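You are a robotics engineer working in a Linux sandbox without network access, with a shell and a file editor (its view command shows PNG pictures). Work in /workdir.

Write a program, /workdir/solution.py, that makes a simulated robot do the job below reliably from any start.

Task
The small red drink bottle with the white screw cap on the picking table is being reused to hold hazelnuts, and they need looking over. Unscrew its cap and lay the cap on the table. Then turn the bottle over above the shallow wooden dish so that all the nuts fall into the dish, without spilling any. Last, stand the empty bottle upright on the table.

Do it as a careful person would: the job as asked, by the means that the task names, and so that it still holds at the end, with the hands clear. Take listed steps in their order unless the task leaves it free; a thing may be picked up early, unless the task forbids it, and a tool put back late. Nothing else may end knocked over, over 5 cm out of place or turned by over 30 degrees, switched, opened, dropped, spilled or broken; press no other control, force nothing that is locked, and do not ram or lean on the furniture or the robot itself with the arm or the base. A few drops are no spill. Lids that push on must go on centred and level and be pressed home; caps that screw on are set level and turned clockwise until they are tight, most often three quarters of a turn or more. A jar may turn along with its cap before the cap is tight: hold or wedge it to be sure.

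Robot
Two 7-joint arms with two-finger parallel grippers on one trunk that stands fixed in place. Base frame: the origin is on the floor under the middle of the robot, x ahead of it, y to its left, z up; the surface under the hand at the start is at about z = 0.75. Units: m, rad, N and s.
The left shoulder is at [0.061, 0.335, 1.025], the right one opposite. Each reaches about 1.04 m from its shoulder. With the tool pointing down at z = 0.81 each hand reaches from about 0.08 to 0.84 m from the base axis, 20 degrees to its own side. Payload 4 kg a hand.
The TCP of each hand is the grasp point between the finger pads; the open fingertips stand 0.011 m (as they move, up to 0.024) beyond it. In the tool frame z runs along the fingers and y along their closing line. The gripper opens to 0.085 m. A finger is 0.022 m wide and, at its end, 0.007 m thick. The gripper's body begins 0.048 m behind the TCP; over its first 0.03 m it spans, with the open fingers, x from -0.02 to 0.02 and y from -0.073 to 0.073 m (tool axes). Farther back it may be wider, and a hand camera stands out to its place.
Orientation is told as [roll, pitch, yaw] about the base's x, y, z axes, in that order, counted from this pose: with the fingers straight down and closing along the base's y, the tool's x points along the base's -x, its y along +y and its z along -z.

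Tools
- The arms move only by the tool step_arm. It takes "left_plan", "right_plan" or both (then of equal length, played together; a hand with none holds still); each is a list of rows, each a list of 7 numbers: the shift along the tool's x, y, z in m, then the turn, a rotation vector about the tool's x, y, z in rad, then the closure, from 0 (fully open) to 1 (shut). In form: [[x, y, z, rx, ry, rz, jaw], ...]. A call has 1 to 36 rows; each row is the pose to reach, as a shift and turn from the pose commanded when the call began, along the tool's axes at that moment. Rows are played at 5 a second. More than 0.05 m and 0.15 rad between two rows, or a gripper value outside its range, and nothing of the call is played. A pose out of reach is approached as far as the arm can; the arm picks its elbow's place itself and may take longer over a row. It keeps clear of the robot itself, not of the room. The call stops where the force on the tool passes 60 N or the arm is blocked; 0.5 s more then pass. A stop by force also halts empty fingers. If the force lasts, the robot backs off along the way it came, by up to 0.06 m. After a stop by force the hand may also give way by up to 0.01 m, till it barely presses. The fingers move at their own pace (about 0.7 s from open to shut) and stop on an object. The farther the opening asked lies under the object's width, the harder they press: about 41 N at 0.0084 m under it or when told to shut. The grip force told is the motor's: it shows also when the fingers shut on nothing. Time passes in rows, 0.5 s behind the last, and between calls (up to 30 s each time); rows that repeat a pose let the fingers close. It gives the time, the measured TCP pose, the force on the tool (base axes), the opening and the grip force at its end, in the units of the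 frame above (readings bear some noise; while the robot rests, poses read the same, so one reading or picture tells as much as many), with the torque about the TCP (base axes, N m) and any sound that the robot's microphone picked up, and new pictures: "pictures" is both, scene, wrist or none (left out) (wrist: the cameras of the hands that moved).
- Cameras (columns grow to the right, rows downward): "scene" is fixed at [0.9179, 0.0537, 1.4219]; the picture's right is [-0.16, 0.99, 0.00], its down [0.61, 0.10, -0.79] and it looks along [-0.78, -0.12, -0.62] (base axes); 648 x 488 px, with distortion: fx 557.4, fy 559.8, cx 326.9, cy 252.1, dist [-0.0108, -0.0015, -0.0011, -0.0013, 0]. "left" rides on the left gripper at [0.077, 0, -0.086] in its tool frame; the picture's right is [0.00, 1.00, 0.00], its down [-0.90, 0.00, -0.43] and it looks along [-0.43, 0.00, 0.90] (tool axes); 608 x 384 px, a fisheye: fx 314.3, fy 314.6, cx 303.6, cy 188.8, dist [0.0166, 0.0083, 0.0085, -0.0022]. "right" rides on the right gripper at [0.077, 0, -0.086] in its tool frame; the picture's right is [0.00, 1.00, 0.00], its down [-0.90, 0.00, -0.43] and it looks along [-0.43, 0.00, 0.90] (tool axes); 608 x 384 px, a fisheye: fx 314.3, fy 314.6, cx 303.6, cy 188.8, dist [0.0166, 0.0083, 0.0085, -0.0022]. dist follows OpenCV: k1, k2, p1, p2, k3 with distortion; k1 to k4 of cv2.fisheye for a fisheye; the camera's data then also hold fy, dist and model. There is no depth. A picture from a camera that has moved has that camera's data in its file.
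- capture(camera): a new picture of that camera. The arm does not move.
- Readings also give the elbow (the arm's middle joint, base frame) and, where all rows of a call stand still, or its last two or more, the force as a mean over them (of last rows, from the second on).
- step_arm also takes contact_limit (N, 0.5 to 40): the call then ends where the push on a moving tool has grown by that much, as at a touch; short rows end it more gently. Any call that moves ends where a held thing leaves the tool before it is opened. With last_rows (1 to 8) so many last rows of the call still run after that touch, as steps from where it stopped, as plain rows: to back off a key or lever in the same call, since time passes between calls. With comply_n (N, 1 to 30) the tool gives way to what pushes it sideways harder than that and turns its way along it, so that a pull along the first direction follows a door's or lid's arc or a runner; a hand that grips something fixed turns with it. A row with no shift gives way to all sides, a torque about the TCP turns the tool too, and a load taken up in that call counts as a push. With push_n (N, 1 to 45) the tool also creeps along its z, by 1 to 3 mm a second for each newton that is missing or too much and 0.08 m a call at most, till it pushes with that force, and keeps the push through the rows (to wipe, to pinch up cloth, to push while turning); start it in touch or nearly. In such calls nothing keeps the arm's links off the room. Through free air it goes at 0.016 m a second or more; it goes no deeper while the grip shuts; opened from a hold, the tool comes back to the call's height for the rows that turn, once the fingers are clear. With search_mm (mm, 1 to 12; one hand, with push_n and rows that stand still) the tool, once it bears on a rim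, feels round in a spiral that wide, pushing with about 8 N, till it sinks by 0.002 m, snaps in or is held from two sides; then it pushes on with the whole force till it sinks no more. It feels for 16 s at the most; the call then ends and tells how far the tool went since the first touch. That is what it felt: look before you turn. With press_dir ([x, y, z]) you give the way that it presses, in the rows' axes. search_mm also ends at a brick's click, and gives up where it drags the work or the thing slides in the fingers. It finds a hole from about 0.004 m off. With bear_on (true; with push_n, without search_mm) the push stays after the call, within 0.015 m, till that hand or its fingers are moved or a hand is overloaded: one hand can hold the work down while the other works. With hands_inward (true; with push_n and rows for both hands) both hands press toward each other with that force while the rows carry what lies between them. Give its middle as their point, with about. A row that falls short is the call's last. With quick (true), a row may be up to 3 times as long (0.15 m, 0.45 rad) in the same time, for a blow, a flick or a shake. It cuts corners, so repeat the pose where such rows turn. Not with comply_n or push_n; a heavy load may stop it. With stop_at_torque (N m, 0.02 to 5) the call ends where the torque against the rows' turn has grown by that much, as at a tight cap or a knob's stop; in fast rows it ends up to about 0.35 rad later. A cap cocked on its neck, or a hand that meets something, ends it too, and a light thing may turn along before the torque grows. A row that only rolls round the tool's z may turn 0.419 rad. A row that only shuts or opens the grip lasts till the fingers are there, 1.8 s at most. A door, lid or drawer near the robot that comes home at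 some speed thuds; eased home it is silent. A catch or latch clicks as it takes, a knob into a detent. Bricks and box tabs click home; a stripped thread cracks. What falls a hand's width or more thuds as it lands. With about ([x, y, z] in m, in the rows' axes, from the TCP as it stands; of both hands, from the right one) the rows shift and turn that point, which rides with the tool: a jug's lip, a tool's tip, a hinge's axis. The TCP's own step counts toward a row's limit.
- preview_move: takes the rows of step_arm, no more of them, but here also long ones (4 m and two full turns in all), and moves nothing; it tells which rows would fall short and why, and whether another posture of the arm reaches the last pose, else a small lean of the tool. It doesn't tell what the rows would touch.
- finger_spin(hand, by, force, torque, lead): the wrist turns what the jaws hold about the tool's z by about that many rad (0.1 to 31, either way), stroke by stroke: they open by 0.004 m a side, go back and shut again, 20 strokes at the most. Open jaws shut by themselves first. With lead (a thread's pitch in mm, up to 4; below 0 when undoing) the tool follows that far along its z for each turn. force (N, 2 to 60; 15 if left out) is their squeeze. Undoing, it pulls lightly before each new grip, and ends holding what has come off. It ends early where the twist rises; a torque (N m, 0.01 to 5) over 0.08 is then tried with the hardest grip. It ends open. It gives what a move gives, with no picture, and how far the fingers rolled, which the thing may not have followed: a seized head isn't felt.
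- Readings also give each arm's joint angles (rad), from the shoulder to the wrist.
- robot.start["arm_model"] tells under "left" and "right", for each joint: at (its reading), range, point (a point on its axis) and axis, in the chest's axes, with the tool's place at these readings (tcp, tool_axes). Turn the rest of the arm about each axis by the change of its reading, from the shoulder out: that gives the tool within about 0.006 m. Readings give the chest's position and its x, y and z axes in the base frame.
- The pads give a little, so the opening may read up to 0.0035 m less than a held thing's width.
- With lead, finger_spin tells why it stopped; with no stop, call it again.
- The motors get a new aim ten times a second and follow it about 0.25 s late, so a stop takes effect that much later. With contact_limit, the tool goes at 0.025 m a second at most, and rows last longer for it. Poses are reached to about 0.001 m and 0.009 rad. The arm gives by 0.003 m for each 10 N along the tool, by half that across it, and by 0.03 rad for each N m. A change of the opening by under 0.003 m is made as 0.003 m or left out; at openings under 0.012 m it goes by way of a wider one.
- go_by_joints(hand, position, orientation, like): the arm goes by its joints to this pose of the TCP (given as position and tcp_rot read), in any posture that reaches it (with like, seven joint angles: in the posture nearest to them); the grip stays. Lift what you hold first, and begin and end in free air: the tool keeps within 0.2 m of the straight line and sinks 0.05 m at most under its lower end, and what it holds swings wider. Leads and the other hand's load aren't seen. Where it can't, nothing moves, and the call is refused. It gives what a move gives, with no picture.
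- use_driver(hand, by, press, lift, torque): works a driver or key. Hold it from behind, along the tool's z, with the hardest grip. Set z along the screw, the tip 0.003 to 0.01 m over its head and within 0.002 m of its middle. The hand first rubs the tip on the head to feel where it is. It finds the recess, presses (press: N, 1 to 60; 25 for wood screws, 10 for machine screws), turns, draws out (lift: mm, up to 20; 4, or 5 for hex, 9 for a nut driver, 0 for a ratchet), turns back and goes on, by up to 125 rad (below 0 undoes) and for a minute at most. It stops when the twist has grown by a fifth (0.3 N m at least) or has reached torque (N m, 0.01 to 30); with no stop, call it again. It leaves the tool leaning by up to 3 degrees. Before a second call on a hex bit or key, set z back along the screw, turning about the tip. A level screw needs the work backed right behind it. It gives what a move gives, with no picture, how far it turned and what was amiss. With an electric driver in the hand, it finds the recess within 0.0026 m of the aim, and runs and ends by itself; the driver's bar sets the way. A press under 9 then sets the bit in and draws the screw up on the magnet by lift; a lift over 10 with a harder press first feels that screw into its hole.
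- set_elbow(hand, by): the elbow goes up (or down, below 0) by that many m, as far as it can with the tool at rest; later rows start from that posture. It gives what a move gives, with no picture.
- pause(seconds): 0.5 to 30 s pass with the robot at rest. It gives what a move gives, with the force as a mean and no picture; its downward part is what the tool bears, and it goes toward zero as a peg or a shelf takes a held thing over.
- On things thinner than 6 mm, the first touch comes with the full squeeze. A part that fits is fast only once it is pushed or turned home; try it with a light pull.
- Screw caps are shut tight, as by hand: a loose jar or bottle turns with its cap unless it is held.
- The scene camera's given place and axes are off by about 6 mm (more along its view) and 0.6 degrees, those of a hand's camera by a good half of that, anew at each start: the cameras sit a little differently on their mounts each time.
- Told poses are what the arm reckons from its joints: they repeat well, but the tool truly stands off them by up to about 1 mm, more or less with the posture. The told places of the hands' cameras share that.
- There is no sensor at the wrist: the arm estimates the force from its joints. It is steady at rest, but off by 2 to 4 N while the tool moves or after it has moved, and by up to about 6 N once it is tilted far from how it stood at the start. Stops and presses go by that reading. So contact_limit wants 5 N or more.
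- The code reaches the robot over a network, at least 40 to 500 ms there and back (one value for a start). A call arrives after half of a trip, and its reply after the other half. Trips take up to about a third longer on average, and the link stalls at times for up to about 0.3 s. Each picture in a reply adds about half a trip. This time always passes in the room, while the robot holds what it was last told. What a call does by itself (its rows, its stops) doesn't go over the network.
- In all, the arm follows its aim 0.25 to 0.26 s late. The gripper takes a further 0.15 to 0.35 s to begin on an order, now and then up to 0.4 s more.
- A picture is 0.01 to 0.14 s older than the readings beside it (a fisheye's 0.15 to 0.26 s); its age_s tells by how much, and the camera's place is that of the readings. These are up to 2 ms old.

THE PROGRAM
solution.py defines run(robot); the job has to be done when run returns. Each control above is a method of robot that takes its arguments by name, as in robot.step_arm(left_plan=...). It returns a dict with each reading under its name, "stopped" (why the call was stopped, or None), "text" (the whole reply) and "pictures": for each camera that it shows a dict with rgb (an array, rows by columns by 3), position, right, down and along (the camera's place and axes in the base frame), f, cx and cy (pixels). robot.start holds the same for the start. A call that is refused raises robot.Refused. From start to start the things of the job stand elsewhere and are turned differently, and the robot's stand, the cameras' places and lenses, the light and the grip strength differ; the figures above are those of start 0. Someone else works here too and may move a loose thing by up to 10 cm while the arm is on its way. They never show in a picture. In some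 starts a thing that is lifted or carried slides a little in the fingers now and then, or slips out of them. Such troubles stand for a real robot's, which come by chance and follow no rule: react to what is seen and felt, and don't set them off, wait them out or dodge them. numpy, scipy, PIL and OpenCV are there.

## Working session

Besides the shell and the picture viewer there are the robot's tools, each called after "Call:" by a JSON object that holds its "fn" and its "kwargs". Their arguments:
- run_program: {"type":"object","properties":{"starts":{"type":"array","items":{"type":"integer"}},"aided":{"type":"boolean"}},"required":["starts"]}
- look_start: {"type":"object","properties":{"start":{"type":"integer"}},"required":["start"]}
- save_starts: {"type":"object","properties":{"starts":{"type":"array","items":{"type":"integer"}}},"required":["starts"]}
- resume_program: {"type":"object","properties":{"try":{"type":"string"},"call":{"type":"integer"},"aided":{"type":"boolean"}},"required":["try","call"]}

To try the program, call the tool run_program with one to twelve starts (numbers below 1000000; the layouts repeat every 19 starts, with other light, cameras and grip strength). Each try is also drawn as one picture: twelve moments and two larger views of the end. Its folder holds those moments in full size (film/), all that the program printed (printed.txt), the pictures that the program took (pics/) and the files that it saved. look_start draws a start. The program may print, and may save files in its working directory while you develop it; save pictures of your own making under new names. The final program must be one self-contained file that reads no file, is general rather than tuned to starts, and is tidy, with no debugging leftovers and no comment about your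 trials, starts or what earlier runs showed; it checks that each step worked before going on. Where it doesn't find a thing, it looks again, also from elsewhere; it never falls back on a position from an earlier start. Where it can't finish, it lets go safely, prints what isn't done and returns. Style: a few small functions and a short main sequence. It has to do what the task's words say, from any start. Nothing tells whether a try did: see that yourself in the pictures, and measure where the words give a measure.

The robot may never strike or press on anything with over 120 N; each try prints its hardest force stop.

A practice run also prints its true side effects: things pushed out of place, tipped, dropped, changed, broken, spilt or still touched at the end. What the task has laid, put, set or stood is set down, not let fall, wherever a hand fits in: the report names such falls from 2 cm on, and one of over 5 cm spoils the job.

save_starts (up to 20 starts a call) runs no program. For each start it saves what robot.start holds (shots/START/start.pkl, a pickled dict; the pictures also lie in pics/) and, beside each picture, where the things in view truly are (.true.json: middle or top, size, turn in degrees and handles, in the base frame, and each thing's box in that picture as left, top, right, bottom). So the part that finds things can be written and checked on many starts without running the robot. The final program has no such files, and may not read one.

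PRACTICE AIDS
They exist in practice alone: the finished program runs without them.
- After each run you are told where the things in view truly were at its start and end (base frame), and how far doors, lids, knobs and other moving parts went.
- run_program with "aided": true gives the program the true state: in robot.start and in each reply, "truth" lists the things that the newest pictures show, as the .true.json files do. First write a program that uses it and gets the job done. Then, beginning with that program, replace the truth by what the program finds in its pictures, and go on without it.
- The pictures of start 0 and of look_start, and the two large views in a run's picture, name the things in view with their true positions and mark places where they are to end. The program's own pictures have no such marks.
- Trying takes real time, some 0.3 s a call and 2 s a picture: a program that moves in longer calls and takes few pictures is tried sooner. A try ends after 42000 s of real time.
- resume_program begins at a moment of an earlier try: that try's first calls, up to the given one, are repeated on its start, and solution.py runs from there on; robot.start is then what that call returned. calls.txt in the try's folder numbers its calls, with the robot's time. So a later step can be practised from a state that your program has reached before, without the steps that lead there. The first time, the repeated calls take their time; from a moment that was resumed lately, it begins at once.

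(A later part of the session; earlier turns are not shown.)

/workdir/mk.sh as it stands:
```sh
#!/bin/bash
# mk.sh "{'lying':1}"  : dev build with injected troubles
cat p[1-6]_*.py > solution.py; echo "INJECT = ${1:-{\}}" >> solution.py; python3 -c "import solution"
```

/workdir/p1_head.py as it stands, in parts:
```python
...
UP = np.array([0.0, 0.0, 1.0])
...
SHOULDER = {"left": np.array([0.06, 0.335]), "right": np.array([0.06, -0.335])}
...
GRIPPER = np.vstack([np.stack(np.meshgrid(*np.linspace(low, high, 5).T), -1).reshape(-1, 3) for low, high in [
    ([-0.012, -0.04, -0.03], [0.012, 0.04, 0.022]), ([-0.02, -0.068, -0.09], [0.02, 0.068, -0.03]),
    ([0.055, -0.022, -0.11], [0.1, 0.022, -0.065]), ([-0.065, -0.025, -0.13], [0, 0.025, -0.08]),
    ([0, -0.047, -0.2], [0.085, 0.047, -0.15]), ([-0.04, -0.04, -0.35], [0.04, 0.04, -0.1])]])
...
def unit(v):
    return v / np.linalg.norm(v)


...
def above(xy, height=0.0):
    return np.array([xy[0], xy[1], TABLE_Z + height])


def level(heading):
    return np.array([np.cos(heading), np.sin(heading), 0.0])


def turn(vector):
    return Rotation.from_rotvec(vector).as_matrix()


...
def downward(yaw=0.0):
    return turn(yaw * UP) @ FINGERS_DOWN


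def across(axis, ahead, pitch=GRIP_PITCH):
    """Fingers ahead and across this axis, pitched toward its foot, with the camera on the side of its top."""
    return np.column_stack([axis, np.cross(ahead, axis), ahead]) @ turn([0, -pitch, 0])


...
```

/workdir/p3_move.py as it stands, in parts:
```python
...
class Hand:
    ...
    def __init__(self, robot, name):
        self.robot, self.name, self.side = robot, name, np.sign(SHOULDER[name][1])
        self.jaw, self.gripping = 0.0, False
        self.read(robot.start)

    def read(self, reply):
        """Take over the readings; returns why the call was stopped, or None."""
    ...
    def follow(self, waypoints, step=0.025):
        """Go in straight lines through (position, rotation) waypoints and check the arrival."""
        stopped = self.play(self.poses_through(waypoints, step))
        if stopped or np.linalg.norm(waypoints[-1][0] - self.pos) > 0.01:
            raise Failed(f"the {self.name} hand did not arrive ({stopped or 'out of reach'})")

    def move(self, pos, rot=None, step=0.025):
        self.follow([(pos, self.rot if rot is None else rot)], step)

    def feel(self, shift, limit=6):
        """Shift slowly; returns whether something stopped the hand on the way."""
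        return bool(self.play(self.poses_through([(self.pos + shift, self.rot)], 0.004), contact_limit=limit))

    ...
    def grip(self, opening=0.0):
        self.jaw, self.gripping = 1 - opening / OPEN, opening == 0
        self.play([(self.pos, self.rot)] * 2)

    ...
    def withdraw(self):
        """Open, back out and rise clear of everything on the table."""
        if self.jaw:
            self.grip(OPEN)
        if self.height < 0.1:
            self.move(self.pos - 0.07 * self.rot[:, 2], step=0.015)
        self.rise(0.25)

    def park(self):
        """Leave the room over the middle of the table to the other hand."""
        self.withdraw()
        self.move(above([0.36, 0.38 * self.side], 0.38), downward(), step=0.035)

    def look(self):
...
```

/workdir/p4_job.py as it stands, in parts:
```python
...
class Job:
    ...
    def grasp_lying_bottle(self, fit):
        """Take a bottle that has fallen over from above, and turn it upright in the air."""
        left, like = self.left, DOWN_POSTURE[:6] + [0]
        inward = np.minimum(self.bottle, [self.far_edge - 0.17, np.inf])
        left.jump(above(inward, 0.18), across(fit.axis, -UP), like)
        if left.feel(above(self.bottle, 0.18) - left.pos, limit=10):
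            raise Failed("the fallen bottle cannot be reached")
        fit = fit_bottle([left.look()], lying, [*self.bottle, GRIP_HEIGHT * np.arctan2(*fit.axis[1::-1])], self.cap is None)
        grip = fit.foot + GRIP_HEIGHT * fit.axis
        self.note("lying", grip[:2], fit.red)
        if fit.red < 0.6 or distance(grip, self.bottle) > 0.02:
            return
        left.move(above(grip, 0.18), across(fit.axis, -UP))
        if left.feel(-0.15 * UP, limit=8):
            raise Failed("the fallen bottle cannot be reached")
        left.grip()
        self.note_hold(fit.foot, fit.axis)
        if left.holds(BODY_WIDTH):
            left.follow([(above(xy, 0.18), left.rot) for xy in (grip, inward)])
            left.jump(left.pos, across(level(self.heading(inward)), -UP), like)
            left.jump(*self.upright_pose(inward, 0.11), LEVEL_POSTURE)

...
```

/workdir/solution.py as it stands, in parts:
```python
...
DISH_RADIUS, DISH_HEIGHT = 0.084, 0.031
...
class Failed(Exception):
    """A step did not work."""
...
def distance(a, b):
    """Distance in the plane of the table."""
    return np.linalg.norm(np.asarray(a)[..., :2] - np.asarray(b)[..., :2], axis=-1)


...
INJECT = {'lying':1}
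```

```bash
cd /workdir && cat p5_dev.py p6_inj.py lg.sh crops.py grid.py
```

```text
# ---- development wrapper
np.set_printoptions(precision=2, suppress=True, linewidth=170)
_run = run
LOG = []
def log(*a):
    LOG.append(' '.join(map(str, a))); open('log.txt', 'w').write('\n'.join(LOG) + '\n')
class Spy:
    def __init__(s, r):
        s.r = r; s.start = r.start; s.Refused = r.Refused; s.T = {}; s.n = 0; s.low = 9; s.see(r.start)
    def see(s, rep):
        for t in rep.get('truth', []):
            o = s.T.get(t['name'])
            if o and t['name'] == 'walnut dish' and distance(o['centre'], t['centre']) > 0.002: log('## dish moved', o['centre'], t['centre'], 'call', s.n)
            s.T[t['name']] = t
        if 'left_position' in rep:
            s.last = rep; s.low = min(s.low, rep['left_elbow'][2])
    def __getattr__(s, k):
        def f(**kw):
            rep = getattr(s.r, k)(**kw); s.n += 1; s.see(rep)
            ex = [l for l in rep['text'].split('\n') if not l.startswith(('left_', 'right_', 'chest', 'time', 'taken', 'stops so', 'hardest', 'fingers rolled', 'strokes', 'stopped: it has come off')) and 'as much as was asked' not in l and 'joints allow' not in l]
            if ex and k not in ('capture', 'set_elbow'): log('## call', s.n, k, ex, rep.get('left_width'), rep.get('right_width'))
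            if k != 'capture': log('   .', s.n, k, rep['time'], 'L', np.array(rep['left_position']) * 100, rep['left_width'], rep['left_ft_force'], 'R', np.array(rep['right_position']) * 100, rep['right_width'], rep['right_ft_force'], 'e', rep['left_elbow'][2])
            return rep
        return f
def run(robot):
    global SPY
    SPY = spy = Spy(robot); ch = []
    def note(self, tag, v=None, *a):
        b = spy.T.get('smoothie bottle')
        if tag == 'changed': ch.append(round(float(v), 2)); return
        if tag == 'down': log(' down', spy.n, 'foot mm', round(1000 * ((self.left.pos + self.left.rot @ self.foot)[2] - TABLE_Z))); return
            h = self.left; est = np.round(1000 * (self.foot + GRIP_HEIGHT * self.axis)), round(np.degrees(np.arctan2(-self.axis[2], self.axis[0])))
            if b is None: log(' ', tag, spy.n, 'est', *est); return
            c = (np.array(b['centre']) - h.pos) @ h.rot
            log(' ', tag, spy.n, 'est', *est, 'err mm', np.round(1000 * (c - self.foot - 0.074 * self.axis)), 'tilt', b['tilt'], round(np.degrees(np.arccos((h.rot @ self.axis)[2]))), 'q', np.round(spy.last['left_joint angles'], 1), *np.round(a, 2))
            return
        t = spy.T.get('walnut dish' if tag == 'dish' else 'lid' if tag.startswith('cap') else 'smoothie bottle', {'centre': [0, 0, 0]})['centre']
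        f = {'dish': find_dish, 'capdown': find_cap, 'found': find_bottle}.get(tag, check_bottle)
        log(' ', tag, spy.n, None if v is None else np.round(1000 * (v - t[:2]), 1), np.array(getattr(f, 'score', 0)), t if tag in ('approach', 'found', 'lying') else '', *a)
    Job.note = note
    sv = Job.survey
    def survey(self):
        sv(self); cv2.imwrite('room.png', np.clip(self.room * 1500, 0, 255).astype(np.uint8))
    Job.survey = survey
    inject(spy)
    _run(spy)
    print('elbow', spy.low, 'changed', ch, *[l[:150] for l in LOG if l.startswith('##')][:3])

def once(name, fn, after=False, nth=1):
    orig = getattr(Job, name); n = [0]
    def w(self, *a, **k):
        n[0] += 1; hit = n[0] == nth
        if hit and not after: fn(self)
        r = orig(self, *a, **k)
        if hit and after: fn(self)
        return r
    setattr(Job, name, w)
def drop(hand):
    hand.grip(OPEN); hand.play([(hand.pos, hand.rot)] * 8); hand.grip(); hand.gripping = False; log('## injected drop'); raise Failed('injected drop')
def inject(spy):
    rng = np.random.default_rng(int(abs(spy.start['left_position'][0]) * 1e4))
    if 'lying' in INJECT:
        def f(j):
            l = j.left; xy = j.free_spot(l.pos[:2] + [0.05, 0.12], (distance(MAP, j.dish) > 0.2) & (distance(MAP, j.cap) > 0.1))
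            j.carry(xy); l.move(above(xy, 0.085), turn(rng.uniform(-.4, .4) * UP) @ across(UP, level(j.heading(xy)), .4) @ turn([0, 0, -rng.uniform(.9, 1.4)])); drop(l)
        once('stand_empty_bottle', f)
    if 'cap' in INJECT:
        def f(j):
            r = j.right; r.move(r.pos + [*rng.uniform([-.1, -.12], [.05, 0]) * INJECT['cap'], 0]); drop(r)
        once('lay_cap', f)
    if 'moved' in INJECT:
        def shift(): return level(rng.uniform(0, 7))[:2] * rng.uniform(.03, .1)
        def f(j): j.bottle = j.bottle + shift()
        def g(j): j.dish = j.dish + shift()
        once('grasp_standing_bottle', f); once('turn_over', g); once('lay_cap', g)
#!/bin/bash
# lg.sh RUN [all]
if [ "$2" = all ]; then grep -v 'joints allow' runs/$1/log.txt | cut -c1-190; else grep -v '^   \.' runs/$1/log.txt | sed 's/"[a-z]* joints allow[^"]*"//' | grep -v '\[\]' | cut -c1-190; fi
# crops.py RUN... : dish crops of the right camera's pictures from the watching pose (show poses only unless ALL=1)
import sys,glob,os
from vis0 import *
exec(open('p1_head.py').read()+open('p2_see.py').read())
rows=[]
for R in sys.argv[1:]:
    ps=[load(f) for f in sorted(glob.glob(f'runs/{R}/pics/*_right.png'))]
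    n=[sum(np.linalg.norm(p['position']-q['position'])<0.004 for q in ps) for p in ps]
    k=ps[len(n)-1-int(np.argmax(n[::-1]))]['position'];ps=[p for p in ps if np.linalg.norm(p['position']-k)<0.004]
    sc=[]
    for p in ps: find_dish(p); sc.append(find_dish.score[0])
    d=find_dish(ps[int(np.argmax(sc))])
    if not os.environ.get('ALL'): ps=[p for p,s in zip(ps,sc) if s>max(sc)-0.07][-4:]
    cells=d+np.stack(np.mgrid[-0.105:0.105:0.001,-0.105:0.105:0.001],-1)
    ims=[top_view(p,.015,cells) for p in ps][:6]
    cv2.putText(ims[0],R[4:],(2,12),0,.45,(255,255,0))
    rows.append(np.hstack(ims+[ims[0]*0]*(6-len(ims))))
cv2.imwrite('view/a.png',np.vstack(rows)[...,::-1])
import sys,numpy as np,cv2
# grid.py out cols width files...
out,cols,w=sys.argv[1],int(sys.argv[2]),int(sys.argv[3]);ims=[]
for f in sys.argv[4:]:
    im=cv2.imread(f);im=cv2.resize(im,(w,int(im.shape[0]*w/im.shape[1])),interpolation=cv2.INTER_AREA if w<im.shape[1] else cv2.INTER_CUBIC)
    p=f.split('/');cv2.putText(im,(p[1] if len(p)>2 else '')+' '+p[-1][:-4],(3,14),0,0.45,(0,255,255),1);ims.append(im)
h=max(i.shape[0] for i in ims);ims=[np.pad(i,((0,h-i.shape[0]),(0,0),(0,0))) for i in ims]
while len(ims)%cols: ims.append(ims[0]*0)
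cv2.imwrite(out,np.vstack([np.hstack(ims[i:i+cols]) for i in range(0,len(ims),cols)]))
```

```bash
cd /workdir && cat > t11.py <<'E'
exec(open('p1_head.py').read())
# how far does the wrist swing out in +x on the way from a level pose to a look pose?
def look(xy,height=.38,aside=-.08):
    aim=xy-[.06,0];S=SHOULDER['left'];way=aim+[0,aside]-S
    eye=above(S+unit(way)*np.clip(np.linalg.norm(way),.28,.85-height),height);al=unit(above(aim)-eye);sw=unit(np.cross(al,[-1,0,0]))
    return eye,np.column_stack([np.cross(sw,al),sw,al])
for x in (.3,.4,.5):
  for hd in (-110,-90):
    for roll in (0,55,90):
        xy=np.array([x,.15]);rot=across(UP,level(np.radians(hd)),np.radians(12 if roll==0 else 23))@turn([0,0,-np.radians(roll)])
        p=above(xy,.25)-.07*rot[:,2]*[1,1,0]
        out=[]
        for e,r in (look(xy),(above([.36,.38],.38),downward())):
            a=Rotation.from_matrix(r@rot.T).as_rotvec()
            m=[(p+(e-p)*t+GRIPPER@(turn(a*t)@rot).T)[:,0].max() for t in np.linspace(0,1,21)]
            out+=[round(m[0],3),round(max(m),3)]
        print(x,hd,roll,out)
E
python3 t11.py; ls runs | tail -5; ./lg.sh 017_77 all | tail -32 | cut -c1-170 | head -24
```

```text
0.3 -110 0 [np.float64(0.481), np.float64(0.515), np.float64(0.481), np.float64(0.544)]
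0.3 -110 55 [np.float64(0.486), np.float64(0.534), np.float64(0.486), np.float64(0.566)]
0.3 -110 90 [np.float64(0.475), np.float64(0.572), np.float64(0.475), np.float64(0.596)]
0.3 -90 0 [np.float64(0.368), np.float64(0.441), np.float64(0.368), np.float64(0.486)]
0.3 -90 55 [np.float64(0.397), np.float64(0.486), np.float64(0.397), np.float64(0.527)]
0.3 -90 90 [np.float64(0.4), np.float64(0.529), np.float64(0.4), np.float64(0.564)]
0.4 -110 0 [np.float64(0.581), np.float64(0.615), np.float64(0.581), np.float64(0.611)]
0.4 -110 55 [np.float64(0.586), np.float64(0.634), np.float64(0.586), np.float64(0.625)]
0.4 -110 90 [np.float64(0.575), np.float64(0.672), np.float64(0.575), np.float64(0.662)]
0.4 -90 0 [np.float64(0.468), np.float64(0.541), np.float64(0.468), np.float64(0.535)]
0.4 -90 55 [np.float64(0.497), np.float64(0.586), np.float64(0.497), np.float64(0.573)]
0.4 -90 90 [np.float64(0.5), np.float64(0.629), np.float64(0.5), np.float64(0.612)]
0.5 -110 0 [np.float64(0.681), np.float64(0.715), np.float64(0.681), np.float64(0.69)]
0.5 -110 55 [np.float64(0.686), np.float64(0.734), np.float64(0.686), np.float64(0.704)]
0.5 -110 90 [np.float64(0.675), np.float64(0.772), np.float64(0.675), np.float64(0.733)]
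0.5 -90 0 [np.float64(0.568), np.float64(0.641), np.float64(0.568), np.float64(0.595)]
0.5 -90 55 [np.float64(0.597), np.float64(0.686), np.float64(0.597), np.float64(0.624)]
0.5 -90 90 [np.float64(0.6), np.float64(0.729), np.float64(0.6), np.float64(0.672)]
016_start71
017_start76
017_start77
017_start81
017_start90grep: runs/017_77/log.txt: No such file or directory
```

```bash
cd /workdir && python3 - <<'E'
import re
s=open('p3_move.py').read()
s=s.replace('''        self.jaw, self.gripping = 0.0, False
''','''        self.jaw, self.gripping, self.views = 0.0, False, []
''')
s=s.replace('''    def park(self):
        """Leave the room over the middle of the table to the other hand."""
        self.withdraw()
        self.move(above([0.36, 0.38 * self.side], 0.38), downward(), step=0.035)
''','''    def travel(self, pos, rot):
        """Go to a pose high over the table. A level hand first tips down, so that its wrist does not swing out."""
        self.withdraw()
        tip = np.cross(self.rot[:, 2], -UP)
        tipped = [(self.pos, turn(1.2 * tip) @ self.rot)] if np.linalg.norm(tip) > 0.87 else []
        self.follow(tipped + [(pos, rot)], step=0.035)

    def park(self):
        """Leave the room over the middle of the table to the other hand."""
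        self.travel(above([0.36, 0.38 * self.side], 0.38), downward())
''')
s=s.replace('''        self.withdraw()
        self.move(eye, np.column_stack([np.cross(sideways, along), sideways, along]), step=0.035)
''','''        self.travel(eye, np.column_stack([np.cross(sideways, along), sideways, along]))
''')
open('p3_move.py','w').write(s)
s=open('p4_job.py').read()
s=s.replace('''        left.move(above(grip, 0.18), across(fit.axis, -UP))
        if left.feel(-0.15 * UP, limit=8):
''','''        fingers = grip + np.outer([-0.045, 0.045], np.cross(fit.axis, UP))
        if distance(fingers, self.dish).min() < DISH_RADIUS + 0.015:
            raise Failed("the fallen bottle lies too near the dish")
        left.grip(0.072)
        left.move(above(grip, 0.18), across(fit.axis, -UP))
        if left.feel(-0.15 * UP, limit=8):
''')
open('p4_job.py','w').write(s)
s=open('p6_inj.py').read()
s=s.replace("* INJECT['cap'], 0]","* rng.choice(INJECT['cap']), 0]")
s=s.replace("rng.uniform(-.4, .4) * UP","rng.uniform(0, .5) * UP")
open('p6_inj.py','w').write(s)
E
./mk.sh "{'cap':[0,1,1],'moved':1}"; tail -1 solution.py
```

```text
INJECT = {'cap':[0,1,1],'moved':1}
```

Call:
{"fn": "run_program", "kwargs": {"starts": [101,102,103,104], "aided": true}}

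```text
start 101: the program ran to its end; ended at 334 s after 144 calls; force stops 0; side effects: none; picture: runs/018_start101/film.png
truly, at the start (base frame, m): smoothie bottle middle [0.348, 0.105, 0.824], turned -44.0 degrees; picking table top [0.4, -0.19, 0.75], turned 90.0 degrees; walnut dish middle [0.542, -0.326, 0.765], turned 70.0 degrees; lid middle [0.348, 0.105, 0.894], turned -44.0 degrees; cafe order carton right flap middle [0.4, -0.488, 0.862], turned to 250.1 degrees (shut 0.0, open 190.0)
truly, at the end (base frame, m): smoothie bottle middle [0.436, -0.209, 0.824], turned -14.0 degrees; picking table top [0.4, -0.19, 0.75], turned 90.0 degrees; walnut dish middle [0.543, -0.326, 0.765], turned 70.0 degrees; cafe order carton right flap middle [0.4, -0.488, 0.862], turned to 250.1 degrees (shut 0.0, open 190.0); cafe order carton rear flap middle [0.249, -0.68, 0.867], turned to 250.1 degrees (shut 0.0, open 190.0); cafe order carton middle [0.4, -0.68, 0.835], turned 90.0 degrees; cafe order carton front flap middle [0.552, -0.68, 0.867], turned to 250.1 degrees (shut 0.0, open 190.0)
truly, parts that move: cafe order carton right flap turns from 0 (shut) to 190 (open) degrees: 250.1 at the start, 250.1 to 250.1 on the way, 250.1 at the end; cafe order carton rear flap turns from 0 (shut) to 190 (open) degrees: 250.1 at the start, 250.1 to 250.1 on the way, 250.1 at the end; cafe order carton front flap turns from 0 (shut) to 190 (open) degrees: 250.1 at the start, 250.1 to 250.1 on the way, 250.1 at the end; roller conveyor ninth roller turns from 0 (shut) to 360 (open) degrees: 0 at the start, 0 to 0 on the way, 0 at the end; roller conveyor eighth roller turns from 0 (shut) to 360 (open) degrees: 0 at the start, 0 to 0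 on the way, 0 at the end; roller conveyor seventh roller turns from 0 (shut) to 360 (open) degrees: 0 at the start, 0 to 0 on the way, 0 at the end
Trouble: injected drop
Trouble: the dish is not where it was
Done.
elbow 0.896 changed [0.48, 0.07] ## injected drop

start 102: the program crashed; ended at 429 s after 168 calls; force stops 0; side effects: none; picture: runs/018_start102/film.png
truly, at the start (base frame, m): smoothie bottle middle [0.496, 0.095, 0.824], turned 86.0 degrees; picking table top [0.4, -0.14, 0.75], turned 90.0 degrees; walnut dish middle [0.528, -0.31, 0.765], turned 36.0 degrees; lid middle [0.496, 0.095, 0.894], turned 86.0 degrees; cafe order carton right flap middle [0.4, -0.438, 0.862], turned to 250.1 degrees (shut 0.0, open 190.0); cafe order carton front flap middle [0.552, -0.63, 0.867], turned to 250.1 degrees (shut 0.0, open 190.0); cafe order carton middle [0.4, -0.63, 0.835], turned 90.0 degrees; cafe order carton rear flap middle [0.249, -0.63, 0.867], turned to 250.1 degrees (shut 0.0, open 190.0)
truly, at the end (base frame, m): smoothie bottle middle [0.497, 0.095, 0.824], turned 86.0 degrees; picking table top [0.4, -0.14, 0.75], turned 90.0 degrees; walnut dish middle [0.528, -0.31, 0.765], turned 36.0 degrees; cafe order carton right flap middle [0.4, -0.438, 0.862], turned to 250.1 degrees (shut 0.0, open 190.0); cafe order carton rear flap middle [0.249, -0.63, 0.867], turned to 250.1 degrees (shut 0.0, open 190.0); cafe order carton middle [0.4, -0.63, 0.835], turned 90.0 degrees; cafe order carton front flap middle [0.552, -0.63, 0.867], turned to 250.1 degrees (shut 0.0, open 190.0); lid middle [0.299, 0.033, 0.757], turned 119.0 degrees; platform lift release valve middle [0.696, 0.43, 0.89], turned to 0.0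 degrees (shut 0.0, open 90.0)
truly, parts that move: cafe order carton right flap turns from 0 (shut) to 190 (open) degrees: 250.1 at the start, 250.1 to 250.1 on the way, 250.1 at the end; cafe order carton front flap turns from 0 (shut) to 190 (open) degrees: 250.1 at the start, 250.1 to 250.1 on the way, 250.1 at the end; cafe order carton rear flap turns from 0 (shut) to 190 (open) degrees: 250.1 at the start, 250.1 to 250.1 on the way, 250.1 at the end; platform lift release valve turns from 0 (shut) to 90 (open) degrees: 0 at the start, 0 to 0 on the way, 0 at the end; roller conveyor fourteenth roller turns from 0 (shut) to 360 (open) degrees: 0 at the start, 0 to 0 on the way, 0 at the end; roller conveyor thirteenth roller turns from 0 (shut) to 360 (open) degrees: 0 at the start, 0 to 0 on the way, 0 at the end
Trouble: injected drop
Trouble: the bottle was not found
Trouble: the bottle was not found
Trouble: the bottle was not found
Trouble: the bottle was not found
Traceback (most recent call last):
  File "solution.py", line 826, in run
    _run(spy)
    ~~~~^^^^^
  File "solution.py", line 773, in run
    while steps and attempt(robot, steps[0][1]):
                    ~~~~~~~^^^^^^^^^^^^^^^^^^^^
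  File "solution.py", line 760, in attempt
    step()
    ~~~~^^
  File "solution.py", line 652, in remove_cap
    self.unscrew()
    ~~~~~~~~~~~~^^
  File "solution.py", line 584, in unscrew
    self.hold_bottle_for_right_hand()
    ~~~~~~~~~~~~~~~~~~~~~~~~~~~~~~~^^
  File "solution.py", line 575, in hold_bottle_for_right_hand
    self.take_bottle()
    ~~~~~~~~~~~~~~~~^^
  File "solution.py", line 525, in take_bottle
    fit = self.left.search(lambda pics: find_bottle(pics, self.cap is None), "bottle", self.bottle)
  File "solution.py", line 410, in search
    found = find(self.views)
  File "solution.py", line 525, in <lambda>
    fit = self.left.search(lambda pics: find_bottle(pics, self.cap is None), "bottle", self.bottle)
                                        ~~~~~~~~~~~^^^^^^^^^^^^^^^^^^^^^^^^
  File "solution.py", line 220, in find_bottle
    find_bottle.score = fits[0].score / max(f.score for f in fits[1:]), best.red, best.white
                        ~~~~~~~~~~~~~~^~~~~~~~~~~~~~~~~~~~~~~~~~~~~~~~
ZeroDivisionError: float division by zero

start 103: the program ran to its end; ended at 251 s after 121 calls; force stops 0; side effects: smoothie bottle/cap on the floor; picture: runs/018_start103/film.png
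truly, at the start (base frame, m): smoothie bottle middle [0.499, 0.209, 0.824], turned 172.0 degrees; picking table top [0.45, -0.09, 0.75], turned 90.0 degrees; walnut dish middle [0.467, -0.159, 0.765], turned -150.0 degrees; lid middle [0.499, 0.209, 0.894], turned 172.0 degrees; cafe order carton right flap middle [0.45, -0.389, 0.862], turned to 250.1 degrees (shut 0.0, open 190.0)
truly, at the end (base frame, m): smoothie bottle middle [0.445, 0.137, 0.824], turned 157.0 degrees; picking table top [0.45, -0.09, 0.75], turned 90.0 degrees; walnut dish middle [0.467, -0.159, 0.765], turned -150.0 degrees; cafe order carton right flap middle [0.45, -0.389, 0.862], turned to 250.1 degrees (shut 0.0, open 190.0); cafe order carton rear flap middle [0.299, -0.58, 0.867], turned to 250.1 degrees (shut 0.0, open 190.0); cafe order carton middle [0.45, -0.58, 0.835], turned 90.0 degrees; cafe order carton front flap middle [0.601, -0.58, 0.867], turned to 250.1 degrees (shut 0.0, open 190.0); biscuit sleeve middle [0.4, -0.645, 0.78], turned 92.0 degrees
truly, parts that move: cafe order carton right flap turns from 0 (shut) to 190 (open) degrees: 250.1 at the start, 250.1 to 250.1 on the way, 250.1 at the end; cafe order carton rear flap turns from 0 (shut) to 190 (open) degrees: 250.1 at the start, 250.1 to 250.1 on the way, 250.1 at the end; cafe order carton front flap turns from 0 (shut) to 190 (open) degrees: 250.1 at the start, 250.1 to 250.1 on the way, 250.1 at the end; roller conveyor fifth roller turns from 0 (shut) to 360 (open) degrees: -0 at the start, -0 to -0 on the way, -0 at the end; roller conveyor sixth roller turns from 0 (shut) to 360 (open) degrees: 0 at the start, 0 to 0 on the way, 0 at the end; roller conveyor fourth roller turns from 0 (shut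) to 360 (open) degrees: -0 at the start, -0 to -0 on the way, -0 at the end; roller conveyor seventh roller turns from 0 (shut) to 360 (open) degrees: 0 at the start, 0 to 0 on the way, 0 at the end; roller conveyor third roller turns from 0 (shut) to 360 (open) degrees: -0 at the start, -0 to -0 on the way, -0 at the end
Trouble: injected drop
Trouble: the right hand did not arrive (out of reach)
Trouble: the right hand did not arrive (out of reach)
Trouble: the right hand did not arrive (out of reach)
Trouble: the right hand did not arrive (out of reach)
Trouble: the right hand did not arrive (out of reach)
Not done: unscrew the cap and lay it on the table; pour the nuts into the dish; stand the bottle on the table
elbow 1.1691 changed [] ## call 61 step_arm ['heard: thud'] 0.0536 0.0 ## injected drop ## call 62 step_arm ['heard: thud, thud'] 0.0536 0.0851

start 104: the program ran to its end; ended at 376 s after 173 calls; force stops 0; side effects: none; picture: runs/018_start104/film.png
truly, at the start (base frame, m): smoothie bottle middle [0.249, 0.074, 0.824], turned 167.0 degrees; picking table top [0.4, -0.14, 0.75], turned 90.0 degrees; walnut dish middle [0.409, -0.272, 0.765], turned -112.0 degrees; lid middle [0.249, 0.074, 0.894], turned 167.0 degrees; cafe order carton right flap middle [0.4, -0.438, 0.862], turned to 250.1 degrees (shut 0.0, open 190.0); cafe order carton front flap middle [0.552, -0.63, 0.867], turned to 250.1 degrees (shut 0.0, open 190.0); platform lift release valve middle [0.696, 0.43, 0.89], turned to 0.0 degrees (shut 0.0, open 90.0); cafe order carton middle [0.4, -0.63, 0.835], turned 90.0 degrees
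truly, at the end (base frame, m): smoothie bottle middle [0.409, -0.111, 0.824], turned -173.0 degrees; picking table top [0.4, -0.14, 0.75], turned 90.0 degrees; walnut dish middle [0.409, -0.272, 0.765], turned -112.0 degrees; cafe order carton right flap middle [0.4, -0.438, 0.862], turned to 250.1 degrees (shut 0.0, open 190.0); cafe order carton rear flap middle [0.249, -0.63, 0.867], turned to 250.1 degrees (shut 0.0, open 190.0); cafe order carton middle [0.4, -0.63, 0.835], turned 90.0 degrees; cafe order carton front flap middle [0.552, -0.63, 0.867], turned to 250.1 degrees (shut 0.0, open 190.0); platform lift release valve middle [0.696, 0.43, 0.89], turned to 0.0 degrees (shut 0.0, open 90.0)
truly, parts that move: cafe order carton right flap turns from 0 (shut) to 190 (open) degrees: 250.1 at the start, 250.1 to 250.1 on the way, 250.1 at the end; cafe order carton front flap turns from 0 (shut) to 190 (open) degrees: 250.1 at the start, 250.1 to 250.1 on the way, 250.1 at the end; platform lift release valve turns from 0 (shut) to 90 (open) degrees: 0 at the start, 0 to 0 on the way, 0 at the end; cafe order carton rear flap turns from 0 (shut) to 190 (open) degrees: 250.1 at the start, 250.1 to 250.1 on the way, 250.1 at the end; station order carton right flap turns from 0 (shut) to 140 (open) degrees: -0 at the start, -0 to -0 on the way, -0 at the end; station order carton front flap turns from 0 (shut) to 140 (open) degrees: -0 at the start, -0 to -0 on the way, -0 at the end; station order carton left flap turns from 0 (shut) to 140 (open) degrees: -0 at the start, -0 to -0 on the way, -0 at the end
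Trouble: injected drop
Trouble: the dish is not where it was
Done.
elbow 0.9162 changed [0.46, 0.06] ## injected drop
```

```bash
cd /workdir; for s in 101 102 103 104; do echo == $s; ./lg.sh 018_start$s | cut -c1-130 | grep -v approach | head -34; done
```

```text
== 101
  found 17 [ 0.3 -0.7] [10.6   0.86  0.98] [0.348, 0.105, 0.824] [0. 0. 1.]
  found 25 [1.3 0.6] [4.42 0.89 0.96] [0.348, 0.105, 0.824] [0. 0. 1.]
  dish 38 [-4.  0.] [0.7  0.31] 
  cap 40 [-0.9  1.3] [0.95 1.  ] 
  cap 42 [-1.7  1.4] [0.91 1.  ] 
## injected drop
  found 64 [1.4 0.7] [7.5  0.87 1.  ] [0.349, 0.107, 0.824] [0. 0. 1.]
  dish 77 [-4.  0.] [0.66 0.21] 
  dish 79 [-4.  0.] [0.71 0.3 ] 
  cap 81 [-0.5  0.3] [0.94 1.  ] 
  cap 83 [-0.8  0.3] [0.92 1.  ] 
  capdown 95 [-2. -1.] [0.96 0.31] 
  dish 97 [-6.  0.] [0.72 0.3 ] 
  hold 102 est [-4.  1.  3.] 14 err mm [ 3. -2.  3.] tilt 52 52 q [ 0.   1.4 -1.1  1.7  0.4 -0.2 -0. ] 1.0
  dish 102 [-4.  0.] [0.7 0.3] 
  dish 105 None [0.39 0.3 ] 
  dish 107 None [0.43 0.26] 
  dish 113 [-5. -2.] [0.4  0.31] 
  hold 117 est [-8.  1.  6.] 17 err mm [ 4. -1.  1.] tilt 52 51 q [ 0.7  1.   0.2  1.7  1.  -1.  -1.4] 0.98
  dish 117 [-5.  0.] [0.7  0.31] 
  dish 119 [-5.  0.] [0.43 0.31] 
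  over 120 est [-8.  1.  6.] 17 err mm [ 9. -1.  1.] tilt 161 160 q [ 0.2  1.8 -1.6  1.2  0.2  0.1 -1.5]
  hold 124 est [-2.  1.  5.] 16 err mm [ 3. -1.  2.] tilt 52 52 q [ 0.5  1.  -0.3  1.7  1.1 -0.8 -1.3] 0.99
  dish 124 [-5.  0.] [0.7  0.31] 
  dish 126 [-5.  0.] [0.44 0.31] 
  over 127 est [-2.  1.  5.] 16 err mm [ 3. -1.  1.] tilt 161 161 q [ 0.2  1.8 -1.6  1.2  0.2  0.1 -1.6]
  hold 131 est [-2.  1.  5.] 16 err mm [ 3. -1.  2.] tilt 52 52 q [ 0.5  1.  -0.2  1.7  1.1 -0.8 -1.2] 0.99
  dish 131 [-5.  0.] [0.69 0.31] 
  dish 133 [-3.  0.] [0.69 0.3 ] 
  dish 136 [-3.  2.] [0.69 0.3 ] 
  hold 137 est [-2.  1.  5.] 16 err mm [ 3. -1.  3.] tilt 1 0 q [ 0.6  1.1 -0.   1.8  1.1 -1.2 -0.2]
 down 138 foot mm -2
  final 142 [-0.8 -4.5] [0.93 0.  ] 
== 102
  found 17 [-2.  -2.2] [49.26  0.88  0.98] [0.496, 0.095, 0.824] [0. 0. 1.]
  found 25 [-1.6 -3. ] [6.63 0.86 0.98] [0.496, 0.095, 0.824] [0. 0. 1.]
  dish 38 [ 2. -2.] [0.81 0.21] 
  cap 40 [-7.   0.7] [0.95 1.  ] 
  cap 42 [ 4.5 -2.2] [0.93 1.  ] 
## call 48 step_arm ['heard: thud'] 0.0527 0.0853
## injected drop
== 103
  found 17 [-5.6 -0.4] [-19.26   0.85   0.95] [0.499, 0.209, 0.824] [0. 0. 1.]
  found 25 [-7.2  1.3] [-43.82   0.86   0.99] [0.499, 0.209, 0.824] [0. 0. 1.]
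  dish 38 [1. 1.] [0.9  0.19] 
  dish 41 [-1. -3.] [0.92 0.16] 
  hold 42 est [ 0. -0.  1.] 12 err mm [ -3.   1. -11.] tilt 0 0 q [-0.5  1.2 -0.4  1.8 -0.9  1.1  2.8]
 down 43 foot mm 0
  dish 49 [-1. -1.] [0.92 0.16] 
  cap 51 [ 4.8 -1. ] [0.93 1.  ] 
  cap 53 [-1.  -1.4] [0.9 1. ] 
## call 61 step_arm ['heard: thud'] 0.0536 0.0
## injected drop
## call 62 step_arm ['heard: thud, thud'] 0.0536 0.0851
== 104
  found 17 [2.3 0.9] [-11.1    0.85   1.  ] [0.249, 0.074, 0.824] [0. 0. 1.]
  found 25 [2.6 1.1] [-58.32   0.85   0.98] [0.249, 0.074, 0.824] [0. 0. 1.]
  dish 38 [ 1. -4.] [0.89 0.25] 
  cap 40 [0.3 2. ] [0.95 1.  ] 
  cap 42 [ 2.9 -2.2] [0.91 1.  ] 
## injected drop
  found 68 [3.9 1.8] [-2.04  0.8   0.  ] [0.249, 0.074, 0.824] [0. 0. 1.]
  dish 81 [1. 0.] [0.94 0.18] 
  dish 83 [-1. -4.] [0.9  0.24] 
  dish 86 [ 1. -2.] [0.9  0.24] 
  hold 87 est [-0.  0.  1.] 12 err mm [ 1. -0.  1.] tilt 0 0 q [-0.5  1.2 -0.5  1.9 -0.6  1.2  2.7]
 down 88 foot mm 0
  capdown 98 [ 5. -1.] [0.95 0.43] 
  capdown 112 [ 3. -2.] [0.95 0.43] 
  found 117 [ 1.4 -0.3] [-0.9   0.87  0.  ] [0.312, 0.142, 0.824] [0. 0. 1.]
  dish 130 [ 1. -2.] [0.89 0.24] 
  hold 135 est [3. 0. 2.] 13 err mm [-4.  0. -2.] tilt 53 53 q [-0.1  1.4 -1.2  2.   0.3 -0.1  0.3] 0.97
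  dish 135 [ 1. -2.] [0.89 0.25] 
  dish 138 [ 1. -2.] [0.78 0.25] 
  dish 140 [1. 0.] [0.79 0.22] 
  dish 142 [ 1. -2.] [0.78 0.24] 
  hold 146 est [1. 0. 1.] 13 err mm [-3. -1. -1.] tilt 53 53 q [ 0.7  0.9  0.2  2.   1.2 -1.2 -1.2] 0.98
  dish 146 [ 1. -2.] [0.91 0.25] 
  dish 148 [ 1. -2.] [0.66 0.24] 
  over 149 est [1. 0. 1.] 13 err mm [-2. -1. -1.] tilt 165 164 q [ 0.   1.8 -1.5  1.6  0.2  0.1 -1.5]
  hold 153 est [1. 0. 1.] 13 err mm [-3. -0. -1.] tilt 53 53 q [ 0.6  0.9 -0.   2.   1.2 -1.1 -1.2] 0.98
  dish 153 [ 1. -2.] [0.89 0.25] 
  dish 155 [ 1. -2.] [0.65 0.26] 
  over 156 est [1. 0. 1.] 13 err mm [-2. -1. -1.] tilt 165 164 q [ 0.   1.8 -1.5  1.6  0.3  0.1 -1.6]
  hold 160 est [1. 0. 1.] 13 err mm [-3.  0. -2.] tilt 53 53 q [ 0.4  1.  -0.2  2.   1.3 -0.9 -1.1] 0.97
  dish 160 [ 1. -2.] [0.89 0.24] 
  dish 162 [ 1. -2.] [0.91 0.24] 
  dish 165 [ 1. -2.] [0.9  0.26] 
  hold 166 est [1. 0. 1.] 13 err mm [-3.  0. -1.] tilt 1 0 q [ 0.3  1.1 -0.1  1.8  1.5 -1.2 -0.2]
```

View /workdir/runs/018_start103/film.png

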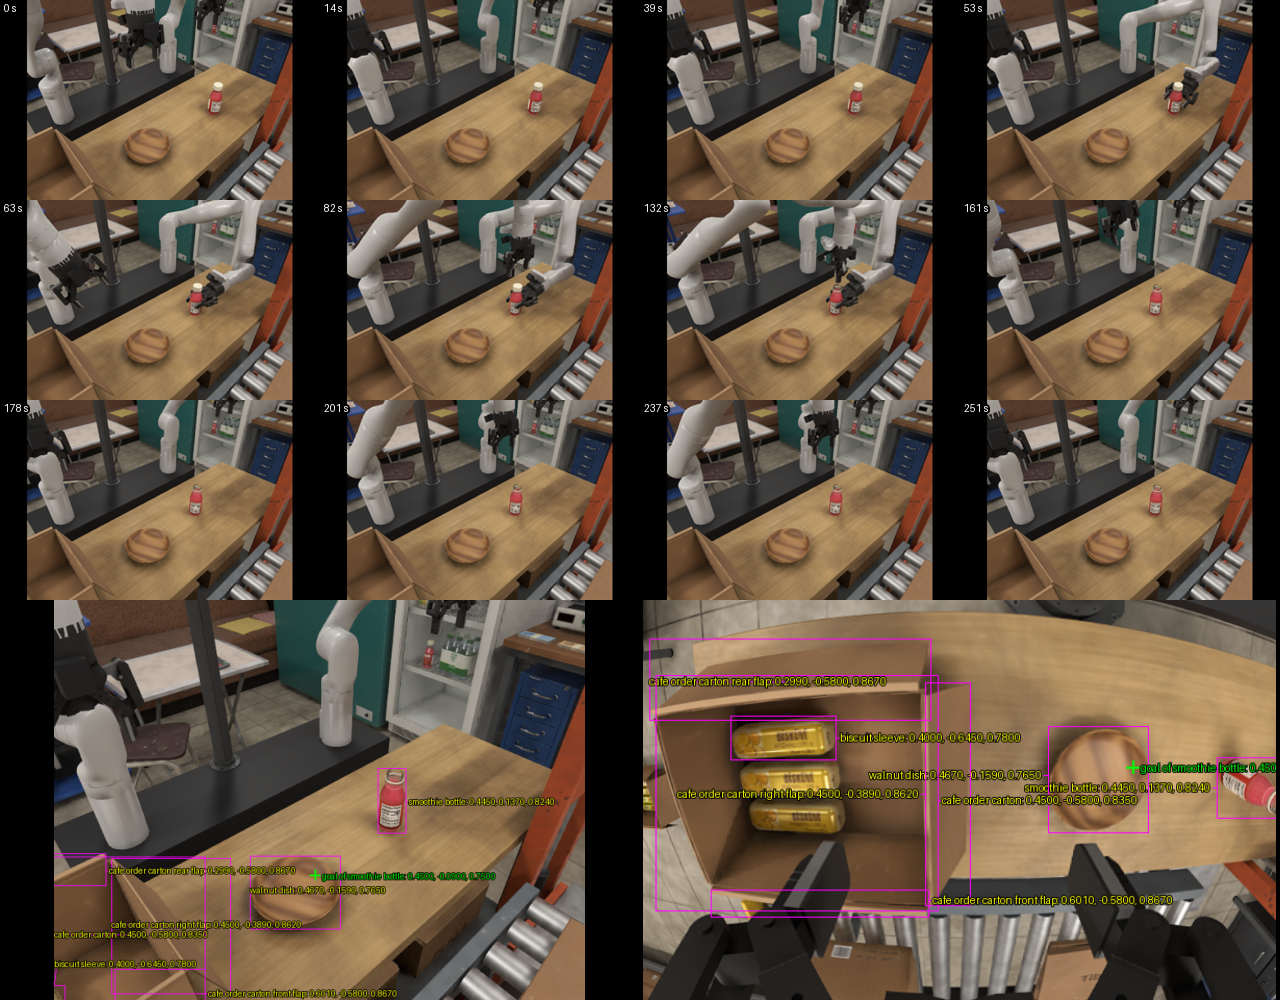

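```bash
cd /workdir && ./lg.sh 018_start103 all | sed -n '/injected drop/,$p' | head -34 | cut -c1-150; grep -n "" runs/018_start103/calls.txt | sed -n 78,84p | cut -c1-200; ls runs/018_start102/pics | sed -n 14,30p | grep png; for s in 101 104; do ./lg.sh 018_start$s all | awk '$NF<1.0 && $(NF-1)=="e"' | cut -c1-170; done
```

```text
## injected drop
## call 62 step_arm ['heard: thud, thud'] 0.0536 0.0851
   . 62 step_arm 134.2 L [44.4  12.67 81.83] 0.0536 [-2.0, 0.2, -0.8] R [44.63 13.55 94.2 ] 0.0851 [-0.1, -0.4, 0.2] e 1.171
   . 63 step_arm 135.4 L [44.4  12.67 81.83] 0.0536 [-1.9, 0.1, -0.8] R [ 44.63  13.6  100.01] 0.0851 [0.1, 0.2, 0.3] e 1.171
   . 64 step_arm 139.4 L [44.41 12.68 81.83] 0.0536 [-1.4, 0.5, -1.1] R [ 36.05 -38.01 113.08] 0.0851 [-0.8, 0.5, 0.3] e 1.171
   . 65 step_arm 140.9 L [44.41 12.67 81.83] 0.0847 [-1.2, -0.2, -1.1] R [ 36.05 -37.96 113.03] 0.0851 [-0.6, -0.5, 1.0] e 1.171
   . 66 step_arm 142.5 L [45.45 19.45 83.4 ] 0.0847 [-0.8, -1.1, -3.0] R [ 36.05 -37.97 113.03] 0.0851 [-0.7, -0.2, 1.2] e 1.186
   . 67 step_arm 144.4 L [ 45.41  19.48 100.02] 0.0847 [-0.8, -0.4, -3.1] R [ 36.05 -37.97 113.03] 0.0851 [-0.6, -0.6, 0.9] e 1.3131
   . 68 step_arm 152.2 L [ 36.05  38.02 112.92] 0.0847 [-0.4, -1.0, 0.9] R [ 36.06 -37.98 113.03] 0.0851 [-0.4, 0.1, -0.1] e 1.387
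   . 69 step_arm 156.5 L [ 36.06  37.99 112.89] 0.0847 [-1.0, 0.4, 1.0] R [ 37.44  11.6  104.68] 0.0851 [-1.1, -1.0, -0.3] e 1.3869
   . 71 step_arm 158.8 L [ 36.06  37.99 112.89] 0.0847 [-0.5, -0.4, 0.5] R [ 30.     6.98 112.99] 0.0851 [0.1, -1.3, 0.2] e 1.3869
   . 73 step_arm 160.8 L [ 36.    38.04 112.89] 0.0847 [-0.8, 0.0, -0.2] R [ 37.06   1.76 112.9 ] 0.0851 [1.3, 0.2, -0.1] e 1.387
   . 75 step_arm 163.4 L [ 36.01  38.03 112.89] 0.0847 [-1.8, -0.4, 0.0] R [ 38.99  -4.12 113.02] 0.0851 [0.3, 1.3, -0.5] e 1.387
   . 77 step_arm 165.3 L [ 36.03  38.02 112.88] 0.0847 [-0.8, -0.8, 0.1] R [ 39.05 -21.93 113.  ] 0.0851 [0.5, -1.4, -0.8] e 1.3871
   . 79 step_arm 167.3 L [ 36.02  38.02 112.88] 0.0847 [-0.4, -0.7, -1.0] R [ 47.3  -11.14 112.91] 0.0851 [1.2, 1.8, -0.6] e 1.3869
   . 81 step_arm 169.5 L [ 36.03  38.02 112.88] 0.0847 [-0.9, -0.5, 0.5] R [ 51.72 -22.7  113.06] 0.0851 [3.2, 1.7, -2.1] e 1.3869
## call 83 step_arm ['right hand out of reach, approached as far as the arm can: row 14 (row 14: joint 7 at its end (1 is at the shoulder); short by 0
   . 83 step_arm 174.0 L [ 36.03  38.02 112.88] 0.0847 [-1.4, -0.8, -0.7] R [ 72.47 -46.52 103.08] 0.0851 [-1.6, 1.0, 0.2] e 1.3869
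   . 84 step_arm 177.7 L [ 36.02  38.01 112.88] 0.0847 [-0.8, -0.9, -0.2] R [ 36.1  -38.13 113.21] 0.0851 [-0.2, -0.5, 0.7] e 1.387
   . 85 step_arm 178.5 L [ 35.99  37.94 112.99] 0.0847 [-0.3, -0.3, -0.1] R [ 36.11 -38.13 113.2 ] 0.0851 [-0.1, -0.6, 0.7] e 1.3869
   . 86 step_arm 182.8 L [ 36.01  38.   112.92] 0.0847 [-0.4, 0.0, -0.7] R [ 37.16  11.55 105.11] 0.0851 [0.1, -0.2, 0.3] e 1.3869
   . 88 step_arm 187.9 L [ 36.    37.99 112.93] 0.0847 [-1.2, 0.4, -0.1] R [ 50.98 -47.43 112.79] 0.0851 [0.0, 2.3, -0.5] e 1.3869
   . 90 step_arm 189.2 L [ 36.01  37.97 112.92] 0.0847 [-0.5, 0.7, -0.2] R [ 47.21 -56.09 113.02] 0.0851 [-0.2, 1.9, -1.0] e 1.387
## call 92 step_arm ['right hand out of reach, approached as far as the arm can: row 12 (row 12: joint 7 at its end (1 is at the shoulder); short by 0
   . 92 step_arm 193.7 L [ 36.    38.   112.92] 0.0847 [-0.9, 0.0, -0.4] R [ 70.82 -60.87 103.02] 0.0851 [0.2, 1.8, -1.4] e 1.387
   . 93 step_arm 196.8 L [ 36.01  37.99 112.93] 0.0847 [-1.5, 0.1, -0.8] R [ 35.92 -37.98 112.96] 0.0851 [0.0, -0.2, 1.0] e 1.3869
   . 94 step_arm 197.6 L [ 36.07  38.07 113.02] 0.0847 [-1.5, -0.2, 0.1] R [ 35.93 -37.98 112.96] 0.0851 [0.6, -0.6, 0.2] e 1.388
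   . 95 step_arm 201.1 L [ 36.06  38.05 113.02] 0.0847 [-0.6, -0.5, 0.4] R [ 37.34  11.7  105.11] 0.0851 [-1.3, -0.9, -0.5] e 1.388
   . 97 step_arm 205.4 L [ 36.06  38.06 113.01] 0.0847 [-0.5, 0.7, 0.7] R [ 51.34 -46.69 112.85] 0.0851 [-1.0, 2.9, -1.5] e 1.388
   . 99 step_arm 206.7 L [ 36.02  38.03 112.97] 0.0847 [-0.7, -0.7, 0.4] R [ 47.64 -55.31 112.94] 0.0851 [-1.0, 1.8, -1.1] e 1.388
## call 101 step_arm ['right hand out of reach, approached as far as the arm can: row 11 (row 11: joint 7 at its end (1 is at the shoulder); short by 
   . 101 step_arm 210.1 L [ 36.03  38.04 112.97] 0.0847 [-1.0, 0.6, 0.1] R [ 70.82 -60.12 103.35] 0.0851 [-0.6, -0.6, 0.6] e 1.388
   . 102 step_arm 213.2 L [ 36.03  38.04 112.97] 0.0847 [-0.4, -0.4, -0.2] R [ 36.06 -37.86 112.91] 0.0851 [-0.1, -0.4, 0.0] e 1.388
   . 103 step_arm 214.0 L [ 35.96  37.99 112.97] 0.0847 [-0.8, 0.4, 0.9] R [ 36.06 -37.87 112.91] 0.0851 [-0.3, -1.2, 1.2] e 1.3879
78:78 165.3 s capture
79:79 167.3 s step_arm
80:80 167.3 s capture
81:81 169.5 s step_arm
82:82 169.6 s capture
83:83 174.0 s step_arm
84:84 177.7 s step_arm
016_right.png
020_left.png
022_left.png
025_left.png
030_left.png
032_left.png
035_left.png
037_left.png
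039_left.png
   . 99 step_arm 237.7 L [ 46.12 -22.54  86.8 ] 0.0516 [2.1, 1.2, -2.0] R [ 47.77 -45.61 104.96] 0.0852 [1.4, 0.4, -2.6] e 0.896
   . 100 step_arm 240.0 L [ 45.98 -23.05  84.17] 0.0516 [2.1, 0.5, -2.6] R [ 47.78 -45.59 104.95] 0.0852 [1.5, 0.3, -2.6] e 0.9
   . 120 step_arm 282.4 L [ 53.87 -35.29  91.02] 0.0516 [2.0, 0.9, -1.0] R [ 47.67 -45.86 105.02] 0.0852 [1.6, 1.5, -2.6] e 0.9358
   . 127 step_arm 302.3 L [ 53.82 -35.05  91.06] 0.0516 [3.0, 0.6, -0.7] R [ 47.67 -45.86 105.02] 0.0852 [1.5, 1.0, -2.5] e 0.9369
   . 132 step_arm 284.2 L [ 35.53 -16.82  86.77] 0.0536 [3.7, 0.1, -6.2] R [ 34.81 -40.62 105.04] 0.0853 [-0.1, 0.7, 1.1] e 0.9411
   . 133 step_arm 286.6 L [ 35.52 -16.93  84.05] 0.0536 [3.4, 0.3, -6.1] R [ 34.81 -40.62 105.04] 0.0853 [0.0, 0.7, 1.0] e 0.9162
   . 149 step_arm 322.1 L [ 40.61 -29.79  91.06] 0.0528 [3.8, -1.1, -5.9] R [ 34.98 -40.23 104.91] 0.0853 [-0.4, 0.2, 1.3] e 0.9379
   . 156 step_arm 342.9 L [ 40.62 -29.7   91.04] 0.0528 [3.2, -0.7, -6.7] R [ 34.98 -40.23 104.91] 0.0853 [-0.3, 0.4, 0.4] e 0.934
```

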